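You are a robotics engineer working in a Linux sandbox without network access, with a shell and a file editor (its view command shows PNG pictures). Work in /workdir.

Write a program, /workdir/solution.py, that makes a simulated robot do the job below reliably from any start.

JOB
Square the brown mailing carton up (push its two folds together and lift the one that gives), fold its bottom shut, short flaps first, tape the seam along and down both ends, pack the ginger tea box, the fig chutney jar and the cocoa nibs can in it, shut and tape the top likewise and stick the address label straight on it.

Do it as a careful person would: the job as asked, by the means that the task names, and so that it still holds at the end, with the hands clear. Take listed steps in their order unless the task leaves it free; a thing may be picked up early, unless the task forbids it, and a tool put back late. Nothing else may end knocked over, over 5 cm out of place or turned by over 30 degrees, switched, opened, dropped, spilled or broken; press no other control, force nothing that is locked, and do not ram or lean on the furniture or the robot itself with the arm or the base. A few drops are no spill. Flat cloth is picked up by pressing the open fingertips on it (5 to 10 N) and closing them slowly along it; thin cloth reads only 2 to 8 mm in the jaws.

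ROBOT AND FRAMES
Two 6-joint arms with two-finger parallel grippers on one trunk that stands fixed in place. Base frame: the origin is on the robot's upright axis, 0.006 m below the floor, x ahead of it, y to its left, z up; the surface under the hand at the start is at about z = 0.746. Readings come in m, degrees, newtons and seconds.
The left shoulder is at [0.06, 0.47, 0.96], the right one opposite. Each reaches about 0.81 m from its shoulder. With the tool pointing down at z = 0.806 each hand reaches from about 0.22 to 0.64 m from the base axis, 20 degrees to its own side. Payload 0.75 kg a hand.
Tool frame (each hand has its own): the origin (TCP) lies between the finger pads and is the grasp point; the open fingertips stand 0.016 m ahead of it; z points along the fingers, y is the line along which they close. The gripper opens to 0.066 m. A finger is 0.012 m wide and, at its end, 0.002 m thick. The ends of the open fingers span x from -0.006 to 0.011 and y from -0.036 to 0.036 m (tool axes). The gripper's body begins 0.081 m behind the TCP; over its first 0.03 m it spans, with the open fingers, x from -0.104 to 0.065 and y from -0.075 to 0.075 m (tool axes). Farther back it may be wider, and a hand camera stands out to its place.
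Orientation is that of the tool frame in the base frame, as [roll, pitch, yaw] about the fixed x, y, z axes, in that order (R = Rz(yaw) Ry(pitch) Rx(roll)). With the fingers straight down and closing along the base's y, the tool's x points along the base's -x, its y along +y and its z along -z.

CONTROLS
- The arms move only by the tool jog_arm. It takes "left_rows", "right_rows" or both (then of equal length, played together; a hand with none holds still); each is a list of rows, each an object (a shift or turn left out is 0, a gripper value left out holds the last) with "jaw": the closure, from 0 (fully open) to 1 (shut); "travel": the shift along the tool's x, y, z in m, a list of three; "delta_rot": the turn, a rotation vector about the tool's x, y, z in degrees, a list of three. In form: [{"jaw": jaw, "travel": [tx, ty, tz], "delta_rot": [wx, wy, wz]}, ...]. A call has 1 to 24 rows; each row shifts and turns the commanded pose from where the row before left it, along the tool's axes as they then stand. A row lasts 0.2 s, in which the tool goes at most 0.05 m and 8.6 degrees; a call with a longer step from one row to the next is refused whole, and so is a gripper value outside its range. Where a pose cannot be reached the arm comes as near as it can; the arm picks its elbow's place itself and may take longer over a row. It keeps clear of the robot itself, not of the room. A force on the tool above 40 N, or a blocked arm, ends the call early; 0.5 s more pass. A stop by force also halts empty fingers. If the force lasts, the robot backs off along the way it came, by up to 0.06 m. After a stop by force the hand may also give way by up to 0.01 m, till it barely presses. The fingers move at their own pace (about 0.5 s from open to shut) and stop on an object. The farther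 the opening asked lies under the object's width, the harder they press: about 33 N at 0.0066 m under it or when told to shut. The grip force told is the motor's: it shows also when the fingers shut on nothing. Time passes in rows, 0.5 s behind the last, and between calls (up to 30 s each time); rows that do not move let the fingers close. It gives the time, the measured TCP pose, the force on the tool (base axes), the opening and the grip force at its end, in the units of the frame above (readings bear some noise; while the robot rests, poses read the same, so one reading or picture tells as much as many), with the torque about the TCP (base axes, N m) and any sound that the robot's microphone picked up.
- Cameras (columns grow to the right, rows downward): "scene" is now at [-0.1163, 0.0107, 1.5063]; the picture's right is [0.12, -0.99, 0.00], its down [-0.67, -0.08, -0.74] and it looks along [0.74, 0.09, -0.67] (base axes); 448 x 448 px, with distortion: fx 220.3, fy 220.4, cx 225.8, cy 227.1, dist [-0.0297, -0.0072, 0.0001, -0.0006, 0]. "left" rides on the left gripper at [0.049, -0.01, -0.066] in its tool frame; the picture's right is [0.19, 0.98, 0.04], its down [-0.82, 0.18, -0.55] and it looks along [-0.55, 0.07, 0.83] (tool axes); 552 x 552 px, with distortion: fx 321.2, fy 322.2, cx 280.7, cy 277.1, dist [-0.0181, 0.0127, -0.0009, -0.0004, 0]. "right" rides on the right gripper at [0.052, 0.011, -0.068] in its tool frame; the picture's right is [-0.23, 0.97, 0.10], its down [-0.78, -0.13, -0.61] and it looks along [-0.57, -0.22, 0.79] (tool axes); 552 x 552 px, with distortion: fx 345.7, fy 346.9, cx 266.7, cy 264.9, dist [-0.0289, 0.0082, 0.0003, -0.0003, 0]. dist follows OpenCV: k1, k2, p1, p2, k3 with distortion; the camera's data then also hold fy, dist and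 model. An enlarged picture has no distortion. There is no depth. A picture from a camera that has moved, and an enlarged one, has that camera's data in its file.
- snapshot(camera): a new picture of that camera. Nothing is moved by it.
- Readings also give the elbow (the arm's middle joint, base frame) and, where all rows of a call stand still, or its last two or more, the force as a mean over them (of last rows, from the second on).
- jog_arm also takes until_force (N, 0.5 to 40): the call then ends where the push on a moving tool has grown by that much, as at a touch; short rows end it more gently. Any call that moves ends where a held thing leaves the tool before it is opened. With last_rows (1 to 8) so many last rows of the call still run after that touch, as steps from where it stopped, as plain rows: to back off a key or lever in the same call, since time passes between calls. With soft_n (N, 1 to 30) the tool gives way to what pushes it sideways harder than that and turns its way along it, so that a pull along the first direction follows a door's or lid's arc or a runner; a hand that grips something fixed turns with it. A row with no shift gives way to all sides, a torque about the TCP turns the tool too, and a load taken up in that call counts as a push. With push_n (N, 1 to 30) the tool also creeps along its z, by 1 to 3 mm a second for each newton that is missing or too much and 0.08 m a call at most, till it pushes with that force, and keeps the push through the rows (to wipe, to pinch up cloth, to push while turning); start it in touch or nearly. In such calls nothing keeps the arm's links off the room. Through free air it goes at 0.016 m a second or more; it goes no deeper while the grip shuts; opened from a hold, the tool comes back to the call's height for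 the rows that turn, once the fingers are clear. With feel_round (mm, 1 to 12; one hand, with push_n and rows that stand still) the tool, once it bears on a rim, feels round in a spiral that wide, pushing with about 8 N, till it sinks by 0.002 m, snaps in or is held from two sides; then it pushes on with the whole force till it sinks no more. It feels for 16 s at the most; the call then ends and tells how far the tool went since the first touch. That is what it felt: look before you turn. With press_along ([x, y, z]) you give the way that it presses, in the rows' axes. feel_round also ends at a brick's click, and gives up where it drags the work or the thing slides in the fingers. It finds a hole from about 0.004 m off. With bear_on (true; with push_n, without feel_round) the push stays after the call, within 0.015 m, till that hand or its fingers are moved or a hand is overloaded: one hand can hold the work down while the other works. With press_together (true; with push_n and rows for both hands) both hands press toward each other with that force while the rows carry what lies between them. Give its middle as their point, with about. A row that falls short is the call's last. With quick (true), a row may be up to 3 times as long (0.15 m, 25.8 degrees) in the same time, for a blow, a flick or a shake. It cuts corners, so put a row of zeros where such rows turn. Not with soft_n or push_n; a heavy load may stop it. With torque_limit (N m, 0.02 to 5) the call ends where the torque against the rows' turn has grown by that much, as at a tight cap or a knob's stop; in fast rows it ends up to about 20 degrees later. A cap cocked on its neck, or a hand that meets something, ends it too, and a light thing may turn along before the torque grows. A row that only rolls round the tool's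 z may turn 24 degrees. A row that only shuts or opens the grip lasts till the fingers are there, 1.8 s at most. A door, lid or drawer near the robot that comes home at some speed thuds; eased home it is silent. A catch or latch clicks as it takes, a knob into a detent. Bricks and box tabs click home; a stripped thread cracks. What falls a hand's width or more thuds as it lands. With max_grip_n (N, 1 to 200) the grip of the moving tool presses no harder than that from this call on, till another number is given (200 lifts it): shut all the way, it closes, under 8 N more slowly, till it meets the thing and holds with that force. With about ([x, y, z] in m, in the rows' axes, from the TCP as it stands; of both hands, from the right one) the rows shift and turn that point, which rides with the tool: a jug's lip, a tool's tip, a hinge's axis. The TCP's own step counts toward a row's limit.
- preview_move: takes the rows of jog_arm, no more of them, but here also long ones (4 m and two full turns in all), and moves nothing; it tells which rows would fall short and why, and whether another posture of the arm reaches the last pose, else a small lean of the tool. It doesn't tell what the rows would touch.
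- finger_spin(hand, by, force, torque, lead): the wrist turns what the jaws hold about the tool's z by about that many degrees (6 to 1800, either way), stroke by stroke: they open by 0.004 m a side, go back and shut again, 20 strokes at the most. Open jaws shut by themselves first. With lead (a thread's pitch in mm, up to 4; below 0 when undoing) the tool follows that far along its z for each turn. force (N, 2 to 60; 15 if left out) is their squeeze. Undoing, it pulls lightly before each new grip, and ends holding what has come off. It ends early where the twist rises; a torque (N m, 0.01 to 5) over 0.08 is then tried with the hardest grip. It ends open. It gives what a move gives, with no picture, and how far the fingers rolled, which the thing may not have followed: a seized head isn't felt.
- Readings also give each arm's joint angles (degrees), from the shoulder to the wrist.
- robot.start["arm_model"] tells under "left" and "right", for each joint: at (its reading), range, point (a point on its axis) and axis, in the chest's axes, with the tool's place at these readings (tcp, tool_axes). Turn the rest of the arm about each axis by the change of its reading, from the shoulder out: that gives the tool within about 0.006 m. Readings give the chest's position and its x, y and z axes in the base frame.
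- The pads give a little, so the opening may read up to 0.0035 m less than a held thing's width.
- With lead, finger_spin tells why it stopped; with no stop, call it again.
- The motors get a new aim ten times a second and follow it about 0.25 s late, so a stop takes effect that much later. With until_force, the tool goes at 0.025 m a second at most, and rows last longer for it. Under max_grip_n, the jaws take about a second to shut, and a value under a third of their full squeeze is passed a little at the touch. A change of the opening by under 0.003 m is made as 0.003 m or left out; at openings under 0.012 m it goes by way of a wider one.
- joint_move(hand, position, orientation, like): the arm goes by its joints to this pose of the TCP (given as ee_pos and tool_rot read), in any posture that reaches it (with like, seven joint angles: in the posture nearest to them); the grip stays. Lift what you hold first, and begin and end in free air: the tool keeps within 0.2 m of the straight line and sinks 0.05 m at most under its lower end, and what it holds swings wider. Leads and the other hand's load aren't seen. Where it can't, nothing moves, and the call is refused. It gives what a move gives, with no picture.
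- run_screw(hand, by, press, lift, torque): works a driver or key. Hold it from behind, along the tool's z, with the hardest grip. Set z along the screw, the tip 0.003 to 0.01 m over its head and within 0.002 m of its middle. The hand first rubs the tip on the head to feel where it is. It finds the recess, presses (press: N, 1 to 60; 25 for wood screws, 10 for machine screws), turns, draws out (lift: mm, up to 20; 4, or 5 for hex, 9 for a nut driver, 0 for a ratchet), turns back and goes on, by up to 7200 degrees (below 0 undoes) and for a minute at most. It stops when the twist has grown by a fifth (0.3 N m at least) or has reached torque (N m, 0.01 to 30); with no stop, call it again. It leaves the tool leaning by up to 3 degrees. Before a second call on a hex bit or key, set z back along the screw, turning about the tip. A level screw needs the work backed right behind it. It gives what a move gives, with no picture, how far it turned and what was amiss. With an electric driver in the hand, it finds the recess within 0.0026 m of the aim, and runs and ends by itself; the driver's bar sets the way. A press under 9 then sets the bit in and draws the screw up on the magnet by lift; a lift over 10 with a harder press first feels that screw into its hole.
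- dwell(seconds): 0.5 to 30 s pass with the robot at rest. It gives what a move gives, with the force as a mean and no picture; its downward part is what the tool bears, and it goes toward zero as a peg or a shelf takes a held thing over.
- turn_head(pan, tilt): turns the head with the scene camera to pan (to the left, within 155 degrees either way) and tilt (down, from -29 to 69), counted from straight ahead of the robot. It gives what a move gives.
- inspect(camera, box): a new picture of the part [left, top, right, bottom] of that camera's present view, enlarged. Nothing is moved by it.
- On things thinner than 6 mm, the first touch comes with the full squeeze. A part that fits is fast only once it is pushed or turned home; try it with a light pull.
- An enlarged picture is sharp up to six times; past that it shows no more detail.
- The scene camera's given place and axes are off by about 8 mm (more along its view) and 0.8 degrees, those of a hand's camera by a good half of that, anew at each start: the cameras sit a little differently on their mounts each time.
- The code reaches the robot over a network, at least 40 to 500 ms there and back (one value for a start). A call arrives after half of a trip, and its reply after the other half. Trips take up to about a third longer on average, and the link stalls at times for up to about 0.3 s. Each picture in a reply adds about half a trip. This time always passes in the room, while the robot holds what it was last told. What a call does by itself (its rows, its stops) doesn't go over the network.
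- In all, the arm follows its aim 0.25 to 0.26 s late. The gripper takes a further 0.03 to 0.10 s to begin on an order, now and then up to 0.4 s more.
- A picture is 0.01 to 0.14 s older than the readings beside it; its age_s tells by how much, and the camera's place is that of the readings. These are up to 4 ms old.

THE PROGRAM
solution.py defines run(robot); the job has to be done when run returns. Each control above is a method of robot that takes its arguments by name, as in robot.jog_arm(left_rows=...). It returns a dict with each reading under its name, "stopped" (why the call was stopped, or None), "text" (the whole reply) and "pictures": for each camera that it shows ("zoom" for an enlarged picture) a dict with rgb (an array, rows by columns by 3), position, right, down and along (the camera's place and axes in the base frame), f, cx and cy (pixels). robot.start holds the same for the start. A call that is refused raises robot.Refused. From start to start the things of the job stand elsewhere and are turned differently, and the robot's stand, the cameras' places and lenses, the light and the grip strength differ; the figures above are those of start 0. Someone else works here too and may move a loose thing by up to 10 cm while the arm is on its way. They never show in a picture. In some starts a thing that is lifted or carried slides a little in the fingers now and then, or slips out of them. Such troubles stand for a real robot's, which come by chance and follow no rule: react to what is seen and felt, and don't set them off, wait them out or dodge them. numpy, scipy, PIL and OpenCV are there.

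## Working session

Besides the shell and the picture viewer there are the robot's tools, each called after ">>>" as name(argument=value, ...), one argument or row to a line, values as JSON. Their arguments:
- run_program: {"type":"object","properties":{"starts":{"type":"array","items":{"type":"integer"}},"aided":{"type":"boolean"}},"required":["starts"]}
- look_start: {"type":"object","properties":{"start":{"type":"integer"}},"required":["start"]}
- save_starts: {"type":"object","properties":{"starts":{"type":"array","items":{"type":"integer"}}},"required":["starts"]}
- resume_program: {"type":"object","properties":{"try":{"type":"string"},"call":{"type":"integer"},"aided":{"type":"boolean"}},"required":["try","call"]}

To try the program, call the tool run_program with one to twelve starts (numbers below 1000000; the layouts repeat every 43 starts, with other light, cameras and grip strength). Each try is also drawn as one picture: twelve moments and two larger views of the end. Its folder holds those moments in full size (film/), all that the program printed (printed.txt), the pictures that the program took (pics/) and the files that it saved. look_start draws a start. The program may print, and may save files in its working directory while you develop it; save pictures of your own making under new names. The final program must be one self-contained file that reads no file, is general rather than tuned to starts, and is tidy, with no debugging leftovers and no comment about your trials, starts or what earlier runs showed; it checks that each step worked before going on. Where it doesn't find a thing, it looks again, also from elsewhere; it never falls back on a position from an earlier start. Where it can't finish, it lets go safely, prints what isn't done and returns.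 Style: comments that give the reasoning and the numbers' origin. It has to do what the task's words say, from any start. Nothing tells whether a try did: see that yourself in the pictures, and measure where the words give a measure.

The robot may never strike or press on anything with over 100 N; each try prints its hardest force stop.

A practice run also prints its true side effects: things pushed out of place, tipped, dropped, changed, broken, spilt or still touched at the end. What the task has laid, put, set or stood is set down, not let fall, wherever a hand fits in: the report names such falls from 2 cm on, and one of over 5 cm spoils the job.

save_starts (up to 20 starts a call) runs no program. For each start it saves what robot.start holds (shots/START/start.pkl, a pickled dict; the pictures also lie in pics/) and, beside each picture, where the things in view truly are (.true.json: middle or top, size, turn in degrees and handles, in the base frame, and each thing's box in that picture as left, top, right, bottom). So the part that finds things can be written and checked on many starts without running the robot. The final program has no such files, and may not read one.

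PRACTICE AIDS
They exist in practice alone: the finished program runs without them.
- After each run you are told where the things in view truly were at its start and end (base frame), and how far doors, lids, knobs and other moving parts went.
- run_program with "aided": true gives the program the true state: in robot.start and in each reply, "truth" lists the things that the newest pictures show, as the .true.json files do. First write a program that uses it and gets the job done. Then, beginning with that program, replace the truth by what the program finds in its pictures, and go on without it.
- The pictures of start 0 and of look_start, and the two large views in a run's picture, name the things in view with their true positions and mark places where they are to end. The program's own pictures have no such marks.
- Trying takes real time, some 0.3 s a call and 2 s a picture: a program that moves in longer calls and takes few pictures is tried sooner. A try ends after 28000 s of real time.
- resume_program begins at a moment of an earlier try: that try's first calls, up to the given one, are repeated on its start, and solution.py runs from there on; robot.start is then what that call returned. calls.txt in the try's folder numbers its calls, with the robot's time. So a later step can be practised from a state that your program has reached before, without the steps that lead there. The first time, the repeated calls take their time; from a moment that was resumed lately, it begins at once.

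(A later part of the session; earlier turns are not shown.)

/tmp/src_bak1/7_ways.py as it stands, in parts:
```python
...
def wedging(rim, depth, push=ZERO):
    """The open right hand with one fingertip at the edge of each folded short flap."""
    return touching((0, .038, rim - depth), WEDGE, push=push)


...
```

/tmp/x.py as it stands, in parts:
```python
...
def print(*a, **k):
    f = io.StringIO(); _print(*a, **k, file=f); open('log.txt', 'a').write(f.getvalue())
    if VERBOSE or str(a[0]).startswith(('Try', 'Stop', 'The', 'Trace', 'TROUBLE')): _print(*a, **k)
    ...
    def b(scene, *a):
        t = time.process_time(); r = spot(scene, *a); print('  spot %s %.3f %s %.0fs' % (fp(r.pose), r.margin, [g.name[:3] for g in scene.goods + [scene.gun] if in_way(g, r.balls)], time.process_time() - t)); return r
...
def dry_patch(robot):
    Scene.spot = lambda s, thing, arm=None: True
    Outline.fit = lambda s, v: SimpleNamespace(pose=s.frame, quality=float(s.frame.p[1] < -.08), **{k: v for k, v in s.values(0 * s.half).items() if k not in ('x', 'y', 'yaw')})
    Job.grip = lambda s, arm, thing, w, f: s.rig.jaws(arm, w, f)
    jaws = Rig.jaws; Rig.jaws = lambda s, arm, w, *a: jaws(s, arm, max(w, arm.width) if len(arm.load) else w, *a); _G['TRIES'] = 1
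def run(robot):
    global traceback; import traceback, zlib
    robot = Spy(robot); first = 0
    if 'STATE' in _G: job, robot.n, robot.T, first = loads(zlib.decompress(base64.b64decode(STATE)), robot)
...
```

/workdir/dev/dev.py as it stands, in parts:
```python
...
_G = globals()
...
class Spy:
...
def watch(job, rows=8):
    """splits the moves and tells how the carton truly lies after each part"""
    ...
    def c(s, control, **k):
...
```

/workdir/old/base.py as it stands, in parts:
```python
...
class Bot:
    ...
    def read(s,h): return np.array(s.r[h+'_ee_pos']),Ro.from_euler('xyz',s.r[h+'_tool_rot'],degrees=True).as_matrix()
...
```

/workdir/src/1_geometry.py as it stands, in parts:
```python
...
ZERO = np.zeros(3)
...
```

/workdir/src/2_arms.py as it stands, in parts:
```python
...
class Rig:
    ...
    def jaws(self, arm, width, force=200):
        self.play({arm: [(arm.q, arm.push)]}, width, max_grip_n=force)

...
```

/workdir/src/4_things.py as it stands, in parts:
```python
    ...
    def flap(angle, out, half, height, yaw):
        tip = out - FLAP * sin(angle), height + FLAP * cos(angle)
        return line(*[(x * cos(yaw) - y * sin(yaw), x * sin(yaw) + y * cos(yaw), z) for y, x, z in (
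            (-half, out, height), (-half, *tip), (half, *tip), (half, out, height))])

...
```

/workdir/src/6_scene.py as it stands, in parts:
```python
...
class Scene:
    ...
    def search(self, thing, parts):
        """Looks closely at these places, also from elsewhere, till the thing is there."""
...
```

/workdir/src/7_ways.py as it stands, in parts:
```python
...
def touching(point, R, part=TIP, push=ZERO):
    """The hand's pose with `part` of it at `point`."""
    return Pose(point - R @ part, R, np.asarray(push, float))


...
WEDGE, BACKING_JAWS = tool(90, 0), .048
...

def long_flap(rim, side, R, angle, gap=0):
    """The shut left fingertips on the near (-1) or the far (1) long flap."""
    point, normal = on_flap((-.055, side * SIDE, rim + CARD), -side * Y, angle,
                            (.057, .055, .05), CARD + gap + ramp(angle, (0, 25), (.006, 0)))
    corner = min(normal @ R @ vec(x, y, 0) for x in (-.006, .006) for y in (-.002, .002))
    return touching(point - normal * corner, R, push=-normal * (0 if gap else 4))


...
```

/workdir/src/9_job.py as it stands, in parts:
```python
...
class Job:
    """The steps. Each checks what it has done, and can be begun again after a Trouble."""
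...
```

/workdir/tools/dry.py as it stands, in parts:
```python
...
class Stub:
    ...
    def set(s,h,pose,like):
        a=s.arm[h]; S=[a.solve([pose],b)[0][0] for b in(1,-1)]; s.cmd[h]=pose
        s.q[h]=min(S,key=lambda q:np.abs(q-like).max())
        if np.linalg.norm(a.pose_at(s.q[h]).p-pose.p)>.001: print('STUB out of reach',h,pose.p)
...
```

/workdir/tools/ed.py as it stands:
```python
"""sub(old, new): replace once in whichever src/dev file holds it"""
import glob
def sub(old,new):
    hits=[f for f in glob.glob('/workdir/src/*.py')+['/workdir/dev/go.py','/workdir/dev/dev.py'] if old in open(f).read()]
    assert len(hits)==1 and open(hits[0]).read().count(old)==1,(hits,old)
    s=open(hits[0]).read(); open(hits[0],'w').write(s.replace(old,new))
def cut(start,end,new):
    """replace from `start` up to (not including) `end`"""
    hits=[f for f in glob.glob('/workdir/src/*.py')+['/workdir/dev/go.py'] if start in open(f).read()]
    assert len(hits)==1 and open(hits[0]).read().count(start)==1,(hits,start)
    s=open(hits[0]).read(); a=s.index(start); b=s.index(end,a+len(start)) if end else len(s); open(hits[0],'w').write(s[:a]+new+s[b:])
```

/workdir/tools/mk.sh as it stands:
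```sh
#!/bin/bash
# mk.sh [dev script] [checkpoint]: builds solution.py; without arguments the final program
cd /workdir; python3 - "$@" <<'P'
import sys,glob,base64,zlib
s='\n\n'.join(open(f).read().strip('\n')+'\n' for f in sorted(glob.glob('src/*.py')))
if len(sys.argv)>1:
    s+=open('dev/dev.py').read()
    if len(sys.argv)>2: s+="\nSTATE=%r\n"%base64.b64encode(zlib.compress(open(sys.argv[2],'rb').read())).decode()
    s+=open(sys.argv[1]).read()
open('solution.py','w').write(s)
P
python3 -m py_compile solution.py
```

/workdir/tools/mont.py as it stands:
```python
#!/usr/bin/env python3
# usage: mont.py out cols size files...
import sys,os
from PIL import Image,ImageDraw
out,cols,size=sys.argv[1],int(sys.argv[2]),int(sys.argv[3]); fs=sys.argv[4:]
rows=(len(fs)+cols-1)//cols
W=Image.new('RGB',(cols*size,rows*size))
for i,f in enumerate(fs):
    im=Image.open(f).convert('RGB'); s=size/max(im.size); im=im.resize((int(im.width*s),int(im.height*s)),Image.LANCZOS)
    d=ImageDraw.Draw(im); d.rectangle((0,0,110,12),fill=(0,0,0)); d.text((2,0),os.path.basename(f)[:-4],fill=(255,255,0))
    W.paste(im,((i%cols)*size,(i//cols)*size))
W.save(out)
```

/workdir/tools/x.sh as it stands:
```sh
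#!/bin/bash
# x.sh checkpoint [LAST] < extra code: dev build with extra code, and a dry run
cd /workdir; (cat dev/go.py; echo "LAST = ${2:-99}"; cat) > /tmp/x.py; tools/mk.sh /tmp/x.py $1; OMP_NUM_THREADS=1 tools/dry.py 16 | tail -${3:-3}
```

```bash
cd /workdir && cat dev/dev.py && cat src/4_things.py && cat src/1_geometry.py | head -60
```

```text
# ======================================================================== development only
import pickle, time, io, base64, sys, types
np.set_printoptions(precision=4, suppress=True, linewidth=170)
_G = globals()
class _P(pickle.Pickler):
    def persistent_id(s, o):
        if isinstance(o, Spy): return ('robot',)
        if isinstance(o, (type, types.FunctionType)) and _G.get(o.__name__) is o and o.__module__ == Pose.__module__: return ('g', o.__name__)
def dumps(o):
    f = io.BytesIO(); _P(f, 4).dump(o); return f.getvalue()
def loads(b, robot=None):
    class U(pickle.Unpickler):
        def persistent_load(s, i): return robot if i[0] == 'robot' else _G[i[1]]
    return U(io.BytesIO(b)).load()
class Spy:
    """counts calls, keeps the truth"""
    def __init__(s, robot, n=0):
        s._r, s.n, s.start, s.Refused, s.T, s.t, s.last = robot, n, robot.start, robot.Refused, {}, 0, robot.start
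        s.see(robot.start)
    def see(s, r):
        s.t = r.get('t', s.t)
        if 'left_ee_pos' in r: s.last = r
        for t in r.get('truth') or []: s.T[t['name'].replace('brown mailing ', '').replace('carton ', '')] = dict(t, n=s.n)
        for l in r['text'].split('\n'):
            if 'reach' in l or l and not l.startswith(('left', 'right', 'chest', 'head', 't:', 'taken', 'stops so')) and 'times; it has' not in l: print('   TXT', s.n, l[:160])
        return r
    def __getattr__(s, k):
        if k.startswith('__'): raise AttributeError(k)
        def f(**kw):
            s.n += 1
            return s.see(getattr(s._r, k)(**kw))
        return f
LOG = []
_play = Rig.play
def _logged_play(s, paths, *a, **k):
    try: return _play(s, paths, *a, **k)
    finally:
        for arm in paths: LOG.append((s.robot.n, arm.side, arm.motors, arm.read, arm.slide, arm.push, arm.q - arm.offset, arm.weight, s.robot.last.get(arm.side + '_force')))
Rig.play = _logged_play
def drawn(o, view):
    im = view.rgb.copy(); m = view.hidden > 0; im[m] = im[m] * .75 + np.uint8([0, 0, 50]); px = view.project(o.corners(o.best, view.camera.p)[1])[0]
    for _, closed, a, b in o.lines:
        p = px[a:b + 1]; d = np.diff(p, axis=0)
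        if not closed or (p[:-1, 1] * d[:, 0] - p[:-1, 0] * d[:, 1]).sum() > 0: cv2.polylines(im, [np.int32(np.clip(p, -2000, 2000) * 16)], False, (0, 255, 0), 1, cv2.LINE_AA, 4)
    return im
def truth_of(T, name):
    """true (place, yaw, sizes) of a thing as the models count them"""
    if name == 'carton':
        y = T['inside']['yaw']; return T['back wall']['centre'] - heading(y) * .1503, y, None
    if name == 'tape gun': t = T['red tape gun']; return t['centre'], t['yaw'], None
    if name == 'label feeder': t = T['address label']; return t['centre'] + .026 * heading(t['yaw'] + 90), t['yaw'], None
    if name == 'leaflet': t = T['leaflet']; return t['centre'] - heading(t['yaw'] + 90) * .092, t['yaw'] + 90, None
    t = T[name]; return t['centre'], t['yaw'], t['size']
SHOTS = []
def shot(job, name, centre, half=.16, models=()):
    """a scene zoom with models [(pose, lines)] drawn on it"""
    v = job.scene.zoom(centre + half * .7 * lattice(*[(-1, 1)] * 3)); im = v.rgb.copy()
    for pose, lines in models:
        for _, l in lines: cv2.polylines(im, [np.int32(np.clip(v.project(pose @ np.array(l, float)), -2000, 2000) * 16)], False, (0, 255, 0), 1, cv2.LINE_AA, 4)
    cv2.imwrite('s%03d_%s.jpg' % (job.rig.robot.n, name), im[..., ::-1])
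    SHOTS.append((job.rig.robot.n, name, v, job.left.pose, job.right.pose, dict(job.rig.robot.T))); open('shots.pkl', 'wb').write(dumps(SHOTS)); return v
def hshot(job, arm, name, target, directions, dist=.22, half=.09):
    """a hand camera's enlarged picture of a point, from one of the (yaw, tilt) directions"""
    ways = [[Pose(target - dist * (tool(y, t + 33) @ Z) - tool(y, t) @ vec(.05, 0, -.067), tool(y, t))] for y, t in directions] + [[Pose(target - dist * (tool(y, t + 33) @ Z) - tool(y, t + 66, 180) @ vec(.05, 0, -.067), tool(y, t + 66, 180))] for y, t in directions]
    if directions: job.enter(arm, ways)
    v = job.scene.hand_view(arm); c = v.project(target) * 520 / len(v.rgb) + 16; h = min(250, max(46, half * v.scale(target))); c = np.clip(c, h, 552 - h)
    im = job.rig.call('inspect', camera=arm.side, box=np.int32([*c - h, *c + h]).tolist())['pictures']['zoom']['rgb']; cv2.imwrite('s%03d_%s.jpg' % (job.rig.robot.n, name), im[..., ::-1])
def ck(job, k, name='x'): open('ck%02d%s_%d.pkl' % (k, name, job.rig.robot.n), 'wb').write(dumps((job, job.rig.robot.n, job.rig.robot.T, k)))
def mm(v): return np.round(1000 * np.asarray(v)).astype(int)
def gun_truth(job):
    T = job.rig.robot.T; F = job.scene.carton.pose; G = job.right.pose @ job.grasp.inverse(); t = T['red tape gun']
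    c = G.inverse() @ vec(*t['centre']); h = G.inverse() @ vec(*t['handles'][0]) - vec(-.094, -.018, 0); r = c + (c - h) * 1.5 * vec(0, 1, 1)
    return 'centre %s handle %s roller %s wall %s' % (mm(c), mm(h), mm(F.inverse() @ (G @ (ROLLER + r))), mm(F.inverse() @ vec(*T['left wall']['centre']))[:2])
def watch(job, rows=8):
    """splits the moves and tells how the carton truly lies after each part"""
    call = Rig.call; F = job.scene.carton.pose; R = job.rig.robot
    def c(s, control, **k):
        if control != 'jog_arm': return call(s, control, **k)
        keys = [n for n in k if n.endswith('_rows')]
        for i in range(0, len(k[keys[0]]), rows):
            r = call(s, control, **{**k, **{n: k[n][i:i + rows] for n in keys}})
            if r['stopped']: break
            cv2.imwrite('w%03d.jpg' % (R.n + 1), job.scene.zoom(F @ lattice((-.16, .16), (-.1, .1), (.03, .25))).rgb[..., ::-1]); T = R.T
            mid = (vec(*T['carton']['centre']) + T['back wall']['centre']) / 2 if T['back wall']['n'] == R.n else vec(*T['carton']['centre']) + heading(T['carton']['yaw'] + 90) * .0765
            print(R.n, *['%s%s' % (a.side[0], mm(F.inverse() @ (a.pose @ a.point))) for a in job.rig.arms if a.side + '_rows' in keys], 'box', mm(F.inverse() @ mid)[:2], round(T['carton']['yaw'] - F.yaw), T['carton']['tilt'],
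                  ' '.join('%s=%.0f' % (''.join(w[0] for w in n.split()), t['now']) for n, t in sorted(T.items()) if 'now' in t and t['n'] == R.n and abs(t['now']) > 3 and n not in ('back wall', 'right wall')), ''.join(l[6:] for l in r['text'].splitlines() if 'heard' in l))
        return r
    Rig.call = c
# -------------------------------------------------------------------------------- the things

# The carton. Its frame lies on the table under its middle, with x along the long walls, from
# the left hand to the right one, and y away from the robot. While it is flat or lies open on
# its side, that is the middle of the long wall that it rests on.
LENGTH, WIDTH, WALL, FLAP, CARD = .2208, .1503, .101, .075, .0035
END, SIDE, TUBE = LENGTH / 2, WIDTH / 2, WALL / 2 + FLAP
FLAT = 2        # the angle at which its short walls lie while it is flat
# Its rim, the height of the upper short flaps' creases, when it stands on its open top flaps
# and when it stands on its shut bottom. The long flaps' creases lie one thickness higher.
BOTTOM_UP, UPRIGHT = TUBE + WALL / 2 - CARD, WALL - CARD
# The tape gun, lying on its side: x from the handle to the nose, z up from the tape's middle.
GUN_HALF = .029
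ROLL, ROLL_RADIUS = vec(.04, .0095, 0), .053
ROLLER, ROLLER_RADIUS = vec(.1415, -.0505, 0), .012
HANDLE = vec(-.042, -.017, -.006)       # where it is gripped, close behind the roll
IN_JAWS = Pose(HANDLE, turn('x', -90))  # z from jaw to jaw: it can only slide in x, y and yaw
# The label lies on the feeder's top and juts out at its -y side.
FEEDER_TOP, LABEL_WIDTH, LABEL_LENGTH, LABEL_EDGE = .075, .076, .114, -.083
TABLE_HALF = .6


def face(*corners, colour=None):
    return colour, [*corners, corners[0]]


def line(*corners):
    return None, corners


def rectangle(x0, x1, y0, y1, z):
    return [(x0, y0, z), (x1, y0, z), (x1, y1, z), (x0, y1, z)]


def circle(x, y, z, radius, angles=range(0, 360, 20)):
    return [(x + radius * cos(angle), y + radius * sin(angle), z) for angle in angles]


def walls(x0, x1, y0, y1, z0, z1):
    low, high = rectangle(x0, x1, y0, y1, z0), rectangle(x0, x1, y0, y1, z1)
    return [face(low[k - 1], low[k], high[k], high[k - 1]) for k in range(4)]


def cuboid(x0, x1, y0, y1, z0, z1, colour=None):
    return [face(*rectangle(x0, x1, y0, y1, z1), colour=colour), *walls(x0, x1, y0, y1, z0, z1)]


def flat_carton():
    """The upper layer: a short wall and a long one, with slots between their flaps."""
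    crease, short = WIDTH - END, TUBE - CARD
    return [line(*[(x, y * side, z) for x, y, z in corners]) for side in (1, -1) for corners in (
        [(-END, 0, .007), (-END, WALL / 2, .007), (CARD - END, WALL / 2, .008), (CARD - END, short, .008),
         (crease - CARD, short, .013), (crease - CARD, WALL / 2, .013)],
        [(crease + CARD, WALL / 2, .013), (crease + CARD, TUBE, .013), (END + WIDTH - CARD, TUBE, .013),
         (END + WIDTH - CARD, WALL / 2, .013), (END + WIDTH, WALL / 2, .013), (END + WIDTH, 0, .013)])]


def lying_carton(skew, near):
    """On a long wall, with the short walls raised to the angle `skew`; its near end is at y = near."""
    shift, top = WIDTH * cos(skew), WIDTH * sin(skew) + CARD
    left, right = shift - END, shift + END
    return [line((left, near, top), (-END, near, 0), (END, near, 0), (right, near, top)),
            face(*rectangle(left, right, near, TUBE, top)),
            face((-END, near, 0), (left, near, top), (left, TUBE, top), (-END, TUBE, 0))]


def skewed(lines, skew):
    return [line(*[(x + y * cos(skew), y, z) for x, y, z in corners]) for _, corners in lines]


def standing_carton(rim, skew, **folds):
    """`folds` tells by how much each of the upper flaps in view is folded in."""
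    def flap(angle, out, half, height, yaw):
        tip = out - FLAP * sin(angle), height + FLAP * cos(angle)
        return line(*[(x * cos(yaw) - y * sin(yaw), x * sin(yaw) + y * cos(yaw), z) for y, x, z in (
            (-half, out, height), (-half, *tip), (half, *tip), (half, out, height))])

    short, long = (END, SIDE - CARD, rim), (SIDE, END - CARD, rim + CARD)
    creases = {'left': (*short, 180), 'right': (*short, 0), 'near': (*long, -90), 'far': (*long, 90)}
    return skewed([line((-END, SIDE, rim), (-END, SIDE, 0), (-END, -SIDE, 0), (END, -SIDE, 0), (END, -SIDE, rim)),
                   line((-END, -SIDE, 0), (-END, -SIDE, rim)),
                   *[flap(angle, *creases[name]) for name, angle in folds.items()]], skew)


def taped_carton(rim, skew):
    """With both edges of the tape, along the top and down the end that the scene camera sees."""
    end, side, top = END + CARD / 2, SIDE + CARD / 2, rim + 2 * CARD
    return skewed([line((-end, side, top), (-end, side, 0), (-end, -side, 0), (end, -side, 0), (end, -side, top)),
                   line((-end, -side, 0), *rectangle(-end, end, -side, side, top), (-end, -side, top)),
                   *[line((-end, y, top - .035), (-end, y, top), (end, y, top)) for y in (-.024, .024)]], skew)


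def tape_gun():
    return [face(*circle(*ROLL[:2], .025, ROLL_RADIUS)),
            face(*circle(*ROLL[:2], .025, .037), colour='red'),
            # The small roller tells most about the turn when the handle is hidden: it counts twice.
            *[face(*circle(*ROLLER[:2], GUN_HALF, ROLLER_RADIUS), colour='dark')] * 2,
            *cuboid(-.1535, -.022, -.028, -.006, -.02, .012)]


def held_gun(flex=0):
    """The gun in the frame IN_JAWS; the fingers let it give sideways by the angle `flex`."""
    return [face(*[(x + z * sin(flex), y, z - x * sin(flex)) for x, y, z in IN_JAWS.inverse() @ np.array(corners[1:])],
                 colour=colour) for colour, corners in tape_gun()]


def label():
    return [face(*rectangle(-LABEL_LENGTH / 2, LABEL_LENGTH / 2, -LABEL_WIDTH / 2, LABEL_WIDTH / 2, 0), colour='pale')]


def feeder():
    top = rectangle(-LABEL_WIDTH / 2, LABEL_WIDTH / 2, LABEL_EDGE, LABEL_EDGE + LABEL_LENGTH, FEEDER_TOP)
    return [*cuboid(-.059, .059, -.05, .0565, 0, FEEDER_TOP, 'dark'), *[face(*top, colour='pale')] * 2]


def leaflet():
    return [face((0, .212, 0), (0, -.212, 0), (.151, -.212, .263), (.151, .212, .263), colour='pale')]


def table_sides():
    return [line((-.25, y, 0), (.3, y, 0)) for y in (-TABLE_HALF, TABLE_HALF)]


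def tea_box(length, width, height):
    return cuboid(-length / 2, length / 2, -width / 2, width / 2, 0, height, 'red')


def round_body(radius, height):
    """The sides and the rounded foot of an upright cylinder, seen from its -x side."""
    return line((0, radius, height), *circle(0, 0, .0045, radius, range(90, 271, 20)), (0, -radius, height))


def jar(width, height):
    return [face(*circle(0, 0, height, .42 * width), colour='yellow'), round_body(width / 2, .65 * height)]


def can(width, height):
    return [face(*circle(0, 0, height, width / 2), colour='pale'), round_body(width / 2, height)]


class Thing:
    """Something on the table: its model, the room that it takes (a function of what was seen),
    how far it may be turned (None if it is round), the ranges of its sizes, and how it was last
    seen or is expected."""

    def __init__(self, name, model, room, pose, turned, **sizes):
        self.name, self.model, self.room, self.turned, self.sizes = name, model, room, turned, sizes
        self.seen = SimpleNamespace(pose=pose, **{size: np.mean(span) for size, span in sizes.items()})

    @property
    def pose(self):
        return self.seen.pose

    def blocks(self, pose=None):
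        return [((pose or self.pose) @ middle, half) for middle, half in self.room(self.seen)]


def flat_room(_):
    return [block(Pose(), (-END, -TUBE, 0), (END + WIDTH, TUBE, .013))]


def lying_room(seen):
    shift = WIDTH * cos(seen.skew)
    return [block(Pose(), (min(shift, 0) - END, seen.near, 0), (max(shift, 0) + END, TUBE, WIDTH + CARD))]


def standing_room(seen):
    top = seen.rim + 2 * CARD + FLAP * cos(min(seen.near, seen.far))
    return [block(Pose(), (-END, -SIDE, 0), (END, SIDE, top))]


def taped_room(seen):
    return [block(Pose(), (-END, -SIDE, 0), (END, SIDE, seen.rim + 2 * CARD))]


def gun_room(_):
    return [block(Pose(), (-.154, -.03, -.029), (-.01, .03, .013)),
            block(Pose(), (-.014, -.045, -.029), (.094, .063, .029)),
            block(Pose(), (.09, -.063, -.029), (.154, 0, .029))]


def feeder_room(_):
    return [block(Pose(), (-.06, -.052, 0), (.06, .058, FEEDER_TOP)),
            block(Pose(), (-.04, LABEL_EDGE, .07), (.04, 0, FEEDER_TOP))]


def leaflet_room(_):
    return [block(Pose(R=turn('y', 30)), (0, -.212, 0), (.15, .212, .305))]


def goods_room(seen):
    length = getattr(seen, 'length', seen.width)
    return [block(Pose(), (-length / 2, -seen.width / 2, 0), (length / 2, seen.width / 2, seen.height))]
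"""Squares up a flat mailing carton, shuts and tapes its bottom, packs three goods, shuts and
tapes its top and labels it.

Lengths are in m, angles in degrees and forces in N, in the base frame unless said otherwise.
Sizes of the robot come from its description and arm model; sizes of the carton, the tape gun
and the label feeder are those of the articles, measured in calibrated pictures.

From top to bottom: geometry, the arms, pictures, finding things, calibration, the hands' poses
for each step, choosing where to work, and the job.
"""
import contextlib
import functools
import itertools
from types import SimpleNamespace

import cv2
import numpy as np
from scipy.spatial.transform import Rotation


class Trouble(Exception):
    """A step cannot be done, or did not work."""


class Astray(Trouble):
    """An arm did not take the posture that was meant."""


# ---------------------------------------------------------------------------------- geometry

X, Y, Z = np.eye(3)
ZERO = np.zeros(3)
norm = np.linalg.norm
ramp = np.interp


def vec(*values):
    return np.array(values, float)


def unit(v):
    return v / (norm(v, axis=-1, keepdims=True) + 1e-12)


def sin(angle):
    return np.sin(np.radians(angle))


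def cos(angle):
    return np.cos(np.radians(angle))


def atan2(y, x):
    return np.degrees(np.arctan2(y, x))


def wrapped(angle, period=360):
    return (angle + period / 2) % period - period / 2
```

```bash
cd /workdir && cat > tools/names.py <<'P'
#!/usr/bin/env python3
"""undefined and unused global names / attributes in the built final source"""
import glob, ast, builtins, dis, re, types
s='\n\n'.join(open(f).read() for f in sorted(glob.glob('/workdir/src/*.py')))
g={}; code=compile(s,'s','exec'); exec(code,g)
used=set()
def walk(c):
    for i in dis.get_instructions(c):
        if i.opname in('LOAD_GLOBAL','LOAD_NAME'):
            used.add(i.argval)
            if i.opname=='LOAD_GLOBAL' and i.argval not in g and not hasattr(builtins,i.argval): print('UNDEFINED',i.argval,'in',c.co_name)
    for k in c.co_consts:
        if isinstance(k,types.CodeType): walk(k)
walk(code)
for n in g:
    if n not in used and not n.startswith('__') and n!='run': print('unused',n)
for n in re.findall(r'^    def (\w+)',s,re.M):
    if not n.startswith('__') and len(re.findall(r'\b'+n+r'\b',s))<2: print('unused method',n)
for n in set(re.findall(r'(?:self|scene|rig|job)\.(\w+)\(',s)):
    if not re.search(r'def '+n+r'\(',s) and not re.search(r'\.'+n+r'\b[^(]',s): print('UNDEFINED method',n)
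for k,l in enumerate(s.split('\n')):
    if len(l)>130: print('long',k,len(l))
P
chmod +x tools/names.py; echo 'tools/names.py' >> tools/mk.sh
python3 - <<'P'
import sys; sys.path.insert(0,'tools')
from ed import *
sub('''def long_flap(rim, side, R, angle, gap=0):''','''def wedging(rim, depth, push=ZERO):
    """The open right hand with one fingertip at the edge of each folded short flap."""
    return touching((0, .038, rim - depth), WEDGE, push=push)


def long_flap(rim, side, R, angle, gap=0):''')
sub('''    Job.grip = lambda s, arm, thing, w, f: s.rig.jaws(arm, w, f)
''','''    Job.grip = lambda s, arm, thing, w, f: s.rig.jaws(arm, w, f)
    see, count = Job.see_flaps, itertools.count()
    def sf(s): r = see(s); r.near = r.far = 50 * (next(count) % 2); return r
    Job.see_flaps = sf
''')
P
tools/x.sh runs/077_start5/ck02_140.pkl 3 <<'E'
VERBOSE=False
def before(job, robot):
    if not _G.get('DRY'): watch(job, 6)
E
```

```text
The end
== dry 16: 28 calls, 0 pics, sim 93 s, cpu 1 s
```

>>> resume_program(
  try="077_start5",
  call=140,
  aided=true,
)

```text
start 5: the program ran to its end; ended at 526 s after 130 calls; force stops 1, the hardest at 40 N; side effects: none; picture: runs/081_start5/film.png
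truly, at the start (base frame, m): brown mailing carton middle [0.368, -0.337, 0.74], turned -85.0 degrees; ginger tea box middle [0.266, -0.007, 0.77], turned -122.0 degrees; brown mailing carton inside top [0.324, -0.341, 0.817], turned -85.0 degrees; fig chutney jar middle [0.413, -0.09, 0.772], turned -102.0 degrees; cocoa nibs can middle [0.365, 0.008, 0.776], turned -103.0 degrees; address label middle [0.52, -0.029, 0.814], turned -84.0 degrees; brown mailing carton back wall middle [0.382, -0.486, 0.75], turned to 178.0 degrees (shut 90.0, open 0.0); brown mailing carton left wall middle [0.365, -0.302, 0.747], turned to 2.0 degrees (shut 90.0, open 0.0); brown mailing carton back bottom flap middle [0.293, -0.494, 0.75], turned to 0.0 degrees (shut 90.0, open 0.0); brown mailing carton front bottom flap middle [0.28, -0.345, 0.74], turned to 0.0 degrees (shut 90.0, open 0.0); brown mailing carton left bottom flap middle [0.281, -0.309, 0.747], turned to 0.0 degrees (shut 90.0, open 0.0); brown mailing carton back top flap middle [0.47, -0.478, 0.75], turned to 0.0 degrees (shut 90.0, open 0.0); brown mailing carton front top flap middle [0.457, -0.329, 0.74], turned to 0.0 degrees (shut 90.0, open 0.0); brown mailing carton left top flap middle [0.45, -0.294, 0.747], turned to 0.0 degrees (shut 90.0, open 0.0); carton leaflet middle [0.675, -0.358, 0.871], turned -95.0 degrees
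truly, at the end (base frame, m): brown mailing carton middle [0.347, 0.191, 0.865], turned -82.0 degrees; fig chutney jar middle [0.54, -0.198, 0.772], turned -42.0 degrees; cocoa nibs can middle [0.542, -0.278, 0.776], turned -81.0 degrees; address label middle [0.52, -0.029, 0.814], turned -84.0 degrees; brown mailing carton left bottom flap middle [0.409, 0.3, 0.95], turned to 1.2 degrees (shut 90.0, open 0.0); brown mailing carton left wall middle [0.409, 0.301, 0.865], turned to 81.2 degrees (shut 90.0, open 0.0); brown mailing carton front bottom flap middle [0.346, 0.191, 0.954], turned to -1.2 degrees (shut 90.0, open 0.0); brown mailing carton back bottom flap middle [0.511, 0.19, 0.952], turned to -16.7 degrees (shut 90.0, open 0.0); brown mailing carton left top flap middle [0.409, 0.301, 0.78], turned to 0.0 degrees (shut 90.0, open 0.0); brown mailing carton back wall middle [0.501, 0.189, 0.865], turned to 98.8 degrees (shut 90.0, open 0.0); brown mailing carton right bottom flap middle [0.439, 0.099, 0.945], turned to 31.3 degrees (shut 90.0, open 0.0); brown mailing carton front top flap middle [0.348, 0.191, 0.776], turned to 1.1 degrees (shut 90.0, open 0.0); brown mailing carton back top flap middle [0.5, 0.189, 0.776], turned to 1.4 degrees (shut 90.0, open 0.0); brown mailing carton right wall middle [0.439, 0.079, 0.865], turned to 81.2 degrees (shut 90.0, open 0.0); brown mailing carton right top flap middle [0.438, 0.078, 0.78], turned to -1.1 degrees (shut 90.0, open 0.0); red tape gun middle [0.389, -0.776, 0.768], turned -66.0 degrees
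truly, parts that move: brown mailing carton back wall turns from 90 (shut) to 0 (open) degrees: 178 at the start, 90.3 to 178 on the way, 98.8 at the end; brown mailing carton left wall turns from 90 (shut) to 0 (open) degrees: 2 at the start, 2 to 89.7 on the way, 81.2 at the end; brown mailing carton back bottom flap turns from 90 (shut) to 0 (open) degrees: 0 at the start, -33.3 to 0 on the way, -16.7 at the end; brown mailing carton front bottom flap turns from 90 (shut) to 0 (open) degrees: 0 at the start, -3.1 to 0.2 on the way, -1.2 at the end; brown mailing carton left bottom flap turns from 90 (shut) to 0 (open) degrees: 0 at the start, 0 to 14.5 on the way, 1.2 at the end; brown mailing carton back top flap turns from 90 (shut) to 0 (open) degrees: 0 at the start, 0 to 6.6 on the way, 1.4 at the end; brown mailing carton front top flap turns from 90 (shut) to 0 (open) degrees: 0 at the start, -1.3 to 1.1 on the way, 1.1 at the end; brown mailing carton left top flap turns from 90 (shut) to 0 (open) degrees: 0 at the start, 0 to 0 on the way, 0 at the end
TROUBLE n=207 fold fold_three both trace _logged_play play: a move was stopped: stopped in row 5 (right hand): the force on the tool passed its limit at 40 N (the readings are from after the stop); the commanded pose is now the measured one
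Trying again, as a move was stopped: stopped in row 5 (right hand): the force on the tool passed its limit at 40 N (the readings are from after the stop); the commanded pose is now the measured one.
TROUBLE n=249 fold fold_three <genexpr> enter_carton enter: the right hand has no room or no reach for its way
Trying again, as the right hand has no room or no reach for its way.
TROUBLE n=270 fold fold_three <genexpr> enter_carton enter: the right hand has no room or no reach for its way
Stopped in 3 fold the bottom shut
```

```bash
cd /workdir && cat runs/081_start5/log.txt | cut -c1-200 | head -70
```

```text
== 2 stand it up n=140 t=389
142 l[-163  -13  158] box [-1  0] 0 0 lw=90 
144 l[-146   -2  186] box [-1  0] 0 0 lw=90 
146 r[158  91 222] box [-1  0] 0 0 lw=90 
148 r[202 181 251] box [-1  0] 0 0 lw=90 
150 r[353 194 227] box [-1  0] 0 0 lw=90 
152 r[402  71 115] box [-1  0] 0 0 lw=90 
154 r[298 -17  67] box [-1  0] 0 0 lw=90 
156 r[202 -29  98] box [-1  0] 0 0 lw=90 
158 r[157 -14 150] box [-1  0] 0 0 lw=90 
160 r[144   0 186] box [-1  0] 0 0 lw=90 
162 l[-136   -2   97] r[135   1  97] box [-1  0] 0 0 lw=90 
164 l[-114   -4  103] r[115  -1  97] box [-3  1] 0 0 lw=88 
166 l[-115   -4  173] r[114  -1 177] box [-7  1] 0 3 lw=78 
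168 l[-128   -1  177] r[101   7 176] box [-20  -5] 1 30 lw=78 
170 l[-140    3  182] r[ 89  14 177] box [-32 -10] 3 60 lw=79 
172 l[-153    9  185] r[ 75  21 175] box [-44  -8] 4 90 lw=79 
174 l[-153   11  143] r[ 75  21 134] box [-45  -7] 3 90 lw=79 
176 l[-174    9  124] r[ 95  22 119] box [-45  -8] 4 90 lw=78 
178 l[-184    8  212] r[106  22 209] box [-45  -8] 4 90 lw=78 
  179 look standing_carton q0.85 (0.331 -0.223 -78) moved [-4  7] skew=79.5 left=-0.682 right=-2.12 near=1.37 far=-2.05
        true tilt 90 yaw -78.0 mid [ 0.334 -0.222  0.865] bbf=0 btf=0 bw=102 fbf=0 lbf=-0 ltf=-0 lw=78 rbf=-0 rtf=-0 rw=78
== 3 fold the bottom shut n=179 t=432
  180 look standing_carton q0.85 (0.331 -0.224 -79) moved [0 0] skew=79.8 near=1.41 far=-2.1
        true tilt 90 yaw -78.0 mid [ 0.334 -0.222  0.865] bbf=0 btf=0 bw=102 fbf=0 lbf=-0 ltf=-0 lw=78 rbf=-0 rtf=-0 rw=78
182 l[-192  -50  191] box [-45  -8] 4 90 lw=78 
184 l[-222  -55  160] box [-45  -8] 4 90 lw=78 
186 l[-228   -4  179] box [-45  -8] 4 90 lw=78 
188 l[-199    1  235] box [-45  -8] 4 90 lw=78 
190 r[188  17 242] box [-45  -8] 4 90 lw=78 
192 r[162   6 242] box [-45  -8] 4 90 lw=78 
194 r[139   2 254] box [-45  -8] 4 90 lw=78 
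196 r[123   6 278] box [-45  -8] 4 90 lw=78 
198 r[ 70  29 278] box [-45  -8] 4 90 lw=78 
200 r[ 51  34 272] box [-45  -8] 4 90 lw=78 
202 l[-180    1  199] r[ 31  32 232] box [-51 -16] 7 90 lbf=4 lw=79 rbf=4 
204 l[-158    3  188] r[  9  35 226] box [-43 -35] 19 90 bbf=-9 fbf=-3 lbf=14 lw=68 rbf=28 
206 l[-142    7  175] r[-16  35 208] box [-39 -36] 21 90 bbf=-29 lbf=8 lw=69 rbf=58 
   TXT 207 stopped in row 5 (right hand): the force on the tool passed its limit at 40 N (the readings are from after the stop); the commanded pose is now the measured one
TROUBLE n=207 fold fold_three both trace _logged_play play: a move was stopped: stopped in row 5 (right hand): the force on the tool passed its limit at 40 N (the readings are from after the stop); th
Trying again, as a move was stopped: stopped in row 5 (right hand): the force on the tool passed its limit at 40 N (the readings are from after the stop); the commanded pose is now the measured one.
209 r[-23  41 260] box [-46 -31] 21 91 bbf=-33 lbf=11 lw=66 rbf=31 
211 r[-23  40 270] box [-46 -31] 21 91 bbf=-33 lbf=11 lw=66 rbf=31 
214 l[-151   14  223] box [-62  -6] 29 80 bbf=-33 lw=77 rbf=31 
216 l[-155   13  230] box [-66  -8] 29 80 bbf=-33 lw=77 rbf=31 
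219 l[-275  101  254] box [-195   58] 11 73 bbf=-28 lbf=3 lw=82 rbf=31 
221 l[-493  152  285] box [-400  109] 6 70 bbf=-20 lw=83 rbf=31 
223 l[-682   99  301] box [-440  142] 0 90 bbf=-17 lw=81 rbf=31 
225 l[-736   58  306] box [-440  142] 0 90 bbf=-17 lw=81 rbf=31 
227 r[136  43 292] box [-440  142] 0 90 bbf=-17 lw=81 rbf=31 
229 r[321 -70 318] box [-440  142] 0 90 bbf=-17 lw=81 rbf=31 
231 r[ 365 -155  326] box [-440  142] 0 90 bbf=-17 lw=81 rbf=31 
  232 look standing_carton q0.33 (0.341 -0.238 -87) moved [  9 -14] skew=73.8 near=-4.93 far=44.8
        true tilt 90 yaw -82.0 mid [0.424 0.19  0.865] bbf=-17 btf=1 bw=99 fbf=-1 ftf=1 lbf=1 ltf=0 lw=81 rbf=31
  233 look standing_carton q0.40 (0.434 -0.088 -78) moved [103 136] skew=84.2 near=-1.94 far=47
        true tilt 90 yaw -82.0 mid [0.424 0.19  0.865] bbf=-17 btf=1 bw=99 fbf=-1 ftf=1 lbf=1 ltf=0 lw=81 rbf=31
  234 look standing_carton q0.44 (0.434 -0.085 -78) moved [-1  3] skew=81.8 near=-8.88 far=47.1
        true tilt 90 yaw -82.0 mid [0.424 0.19  0.865] bbf=-17 btf=1 bw=99 fbf=-1 ftf=1 lbf=1 ltf=0 lw=81 rbf=31
236 l[-737   58  306] box [-440  142] 0 90 bbf=-17 lw=81 rbf=31 
238 r[ 365 -155  327] box [-440  142] 0 90 bbf=-17 lw=81 rbf=31 
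  239 look standing_carton q0.33 (0.340 -0.242 -87) moved [  9 -19] skew=73.8 near=-3.23 far=43.5
        true tilt 90 yaw -82.0 mid [0.424 0.19  0.865] bbf=-17 btf=1 bw=99 fbf=-1 ftf=1 lbf=1 ltf=0 lw=81 rbf=31
  240 look standing_carton q0.40 (0.449 -0.269 -103) moved [118 -45] skew=89.3 near=58.7 far=50.1
        true tilt 90 yaw -82.0 mid [0.424 0.19  0.865] bbf=-17 btf=1 bw=99 fbf=-1 ftf=1 lbf=1 ltf=0 lw=81 rbf=31
  241 look standing_carton q0.45 (0.452 -0.249 -96) moved [ 3 19] skew=94.2 near=-15 far=48.3
        true tilt 90 yaw -82.0 mid [0.424 0.19  0.865] bbf=-17 btf=1 bw=99 fbf=-1 ftf=1 lbf=1 ltf=0 lw=81 rbf=31
  245 look standing_carton q0.67 (0.428 0.189 -81) moved [1 0] skew=79.9 near=-2.51 far=-15
        true tilt 90 yaw -82.0 mid [0.424 0.19  0.865] bbf=-17 btf=1 bw=99 fbf=-1 ftf=1 lbf=1 ltf=0 lw=81 rbf=31
247 l[-643  106  261] box [-440  142] 0 90 bbf=-17 lw=81 rbf=31 
249 l[-593  164  237] box [-440  142] 0 90 bbf=-17 lw=81 rbf=31 
```

```bash
cd /workdir && tools/mont.py /tmp/m.jpg 4 400 runs/081_start5/w16{2,4,6,8}.jpg runs/081_start5/w20{0,2,4,6}.jpg
```

```text
(no output)
```

View /tmp/m.jpg

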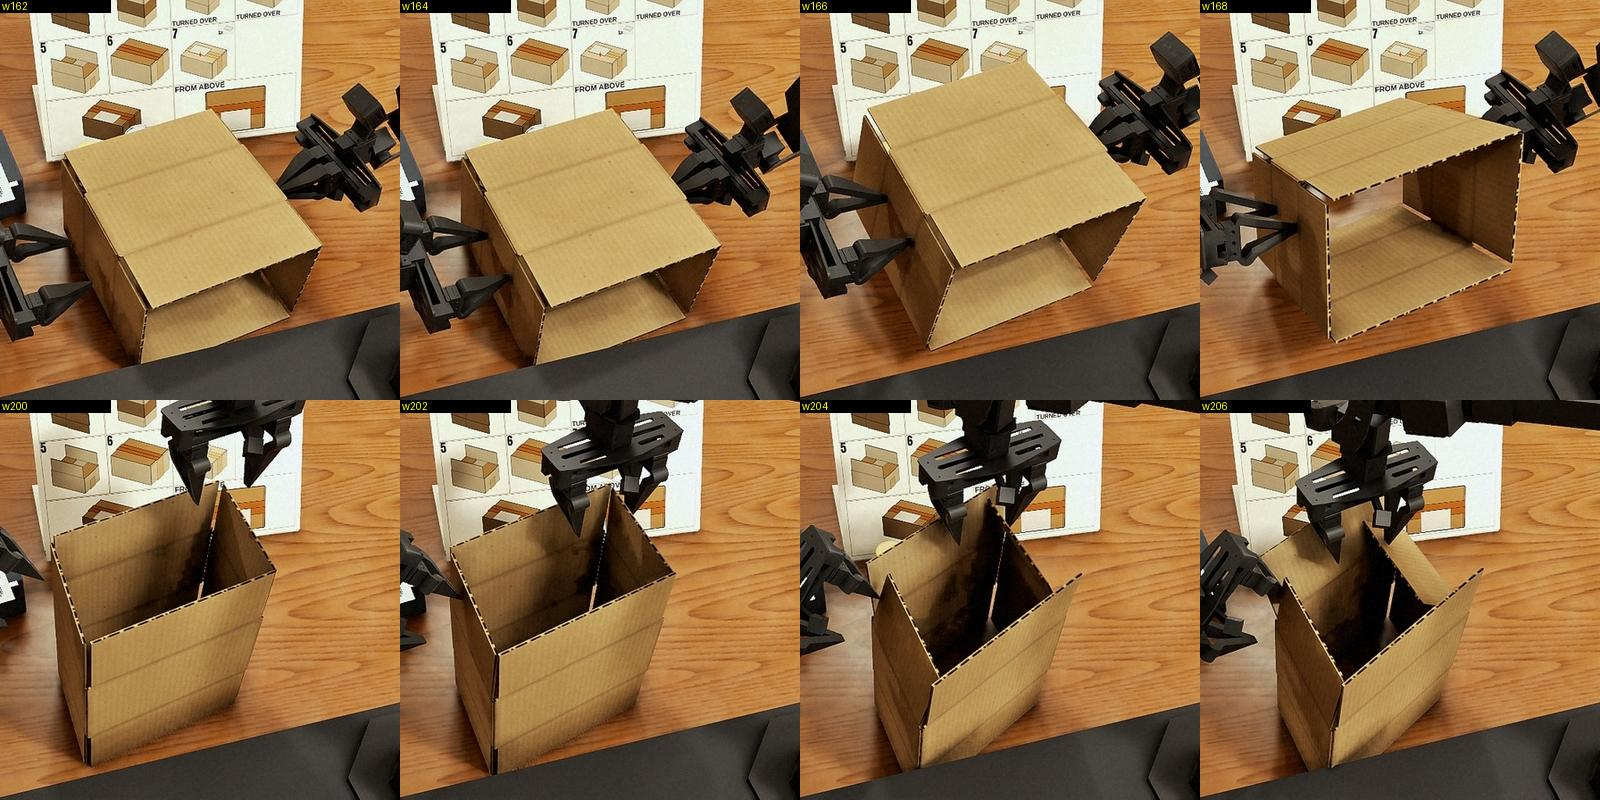

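```bash
cd /workdir && cat tools/lab.py | head -40; cat study/needs.py | head -40; ls /tmp/scene*.pkl; grep -h "spot" runs/077_start*/log.txt | head -30
```

```text
import sys,time,pickle; sys.path.insert(0,'/workdir/tools'); import dry
globals().update({k:v for k,v in dry.load().items() if k[:2]!='__' and k!='print'})
ALL='16 2 43 44 89 90 91 92 93 51 9 96 97 55'.split()
def cal(st):
    z,p,R,off=pickle.load(open(f'/tmp/cal{st}.pkl','rb')); return z,Pose(p,R)
def zoom(D,fix,P,r):
    w=View(D['scene'],fix); u,v=w.project(P); h=w.focal*r/((P-w.camera.p)@w.camera.R[:,2]); return View(dry.synth(D,[u-h,v-h,u+h,v+h]),fix)
def sheet(ims,cols,size=None,out='/tmp/m.png'):
    ims=[cv2.resize(i,(size,size),interpolation=cv2.INTER_AREA) if size else i for i in ims]; ims+=[0*ims[0]]*(-len(ims)%cols)
    cv2.imwrite(out,np.vstack([np.hstack(ims[i:i+cols]) for i in range(0,len(ims),cols)])[...,::-1])
def plane(view,F,half,n=448,tick=.02):
    a=np.linspace(-half,half,n); G=np.stack([*np.meshgrid(a,-a),np.zeros((n,n))],-1)
    im=cv2.remap(view.rgb,view.project(F@G).astype(np.float32),None,1)
    for x in np.arange(-20,21)*tick:
        for y in np.arange(-20,21)*tick: cv2.circle(im,(round((x+half)/2/half*(n-1)),round((half-y)/2/half*(n-1))),3 if x==y==0 else 1,(0,255,0),-1)
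    return im
def why(a,way,blocks=None,other=None,**bulk):
    out=[]
    for bend in(1,-1):
        q,m=a.solve(way,bend); span=norm(a.links(q)[1]-a.shoulder.p,axis=1); mo=q-a.offset; tl=np.minimum(mo-JOINT_LOW,JOINT_HIGH-mo); i,j=np.unravel_index(tl.argmin(),tl.shape); c=a.clearance(q,BODY if blocks is None else blocks,other,**bulk)
        out.append((min(m,c.min()),f'bend{bend:+d} span {span.max():.3f}@{span.argmax()} joint{j+1} left {tl.min():.0f}@{i} q5 {np.abs(q[:,4]).min():.0f}@{np.abs(q[:,4]).argmin()} leap {np.abs(np.diff(q,axis=0)).max(initial=0):.0f} clear {c.min():.3f}@{c.argmin()}'))
    return max(out)[1]
import sys,glob; sys.path.insert(0,'/workdir/tools'); import lab; from lab import *
G=working_spot.__globals__; bs=G['best_spot']
def b(scene,spots,cost,foot,shapes,needs,enough):
    r=bs(scene,spots,cost,foot,shapes,needs,enough); fixed=scene.blocks(scene.carton,scene.gun,*scene.goods); body=points_in(shapes); P=r.pose@body
    print(np.round(r.pose.p[:2],3),round(r.pose.yaw),'tab/fix/body',mm([scene.on_table(r.pose@foot)+.01,distance_to(fixed,P).min()+.01,distance_to(BODY,P[body[:,2]>.02]).min()]),*[a.side[0]+str(mm(a.choose(r.pose@w,BODY+fixed,width=wd,load=l).margin)) for a,w,wd,l in needs]); return r
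G['best_spot']=b
if len(sys.argv)>2: exec(sys.argv[2],G)
for st in sys.argv[1].split():
    sc=loads(open('/tmp/scene%s.pkl'%st,'rb').read()); print(st,end=' '); working_spot(sc)
/tmp/scene16.pkl
/tmp/scene2.pkl
/tmp/scene43.pkl
/tmp/scene44.pkl
/tmp/scene51.pkl
/tmp/scene55.pkl
/tmp/scene89.pkl
/tmp/scene9.pkl
/tmp/scene90.pkl
/tmp/scene91.pkl
/tmp/scene92.pkl
/tmp/scene93.pkl
/tmp/scene96.pkl
/tmp/scene97.pkl
  spot (0.410 -0.215 -72) 0.002 ['tap'] 1s
  spot (0.386 -0.024 -97) 0.013 ['gin', 'coc', 'fig'] 2s
  spot (0.475 -0.113 -76) 0.013 [] 0s
  spot (0.475 -0.113 -76) 0.013 [] 0s
  spot (0.475 -0.112 -76) 0.013 [] 0s
  spot (0.475 -0.112 -76) 0.013 [] 0s
  spot (0.475 -0.113 -76) 0.013 [] 0s
  spot (0.475 -0.112 -76) 0.013 [] 0s
  spot (0.475 -0.113 -76) 0.013 [] 0s
  spot (0.475 -0.113 -76) 0.013 [] 0s
  spot (0.475 -0.113 -76) 0.013 [] 0s
  spot (0.475 -0.113 -76) 0.013 [] 0s
  spot (0.475 -0.112 -76) 0.013 [] 0s
  spot (0.475 -0.113 -76) 0.013 [] 0s
  spot (0.475 -0.112 -76) 0.013 [] 0s
  spot (0.475 -0.113 -76) 0.013 [] 0s
  spot (0.475 -0.112 -76) 0.013 [] 0s
  spot (0.475 -0.112 -76) 0.013 [] 0s
  spot (0.475 -0.113 -76) 0.013 [] 0s
  spot (0.335 -0.230 -80) 0.007 ['gin', 'fig'] 3s
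  spot (0.378 -0.194 -76) 0.013 ['gin', 'fig'] 1s
  spot (0.383 -0.196 -78) 0.013 ['coc'] 0s
  spot (0.350 -0.230 -76) 0.006 ['gin', 'coc', 'fig'] 4s
  spot (0.342 -0.215 -83) 0.013 ['gin', 'coc', 'fig'] 1s
  spot (0.342 -0.215 -83) 0.013 ['fig'] 0s
  spot (0.341 -0.215 -83) 0.013 [] 0s
  spot (0.341 -0.215 -83) 0.013 [] 0s
  spot (0.341 -0.215 -83) 0.013 [] 0s
  spot (0.342 -0.214 -90) 0.013 [] 0s
  spot (0.342 -0.213 -90) 0.013 [] 0s
```

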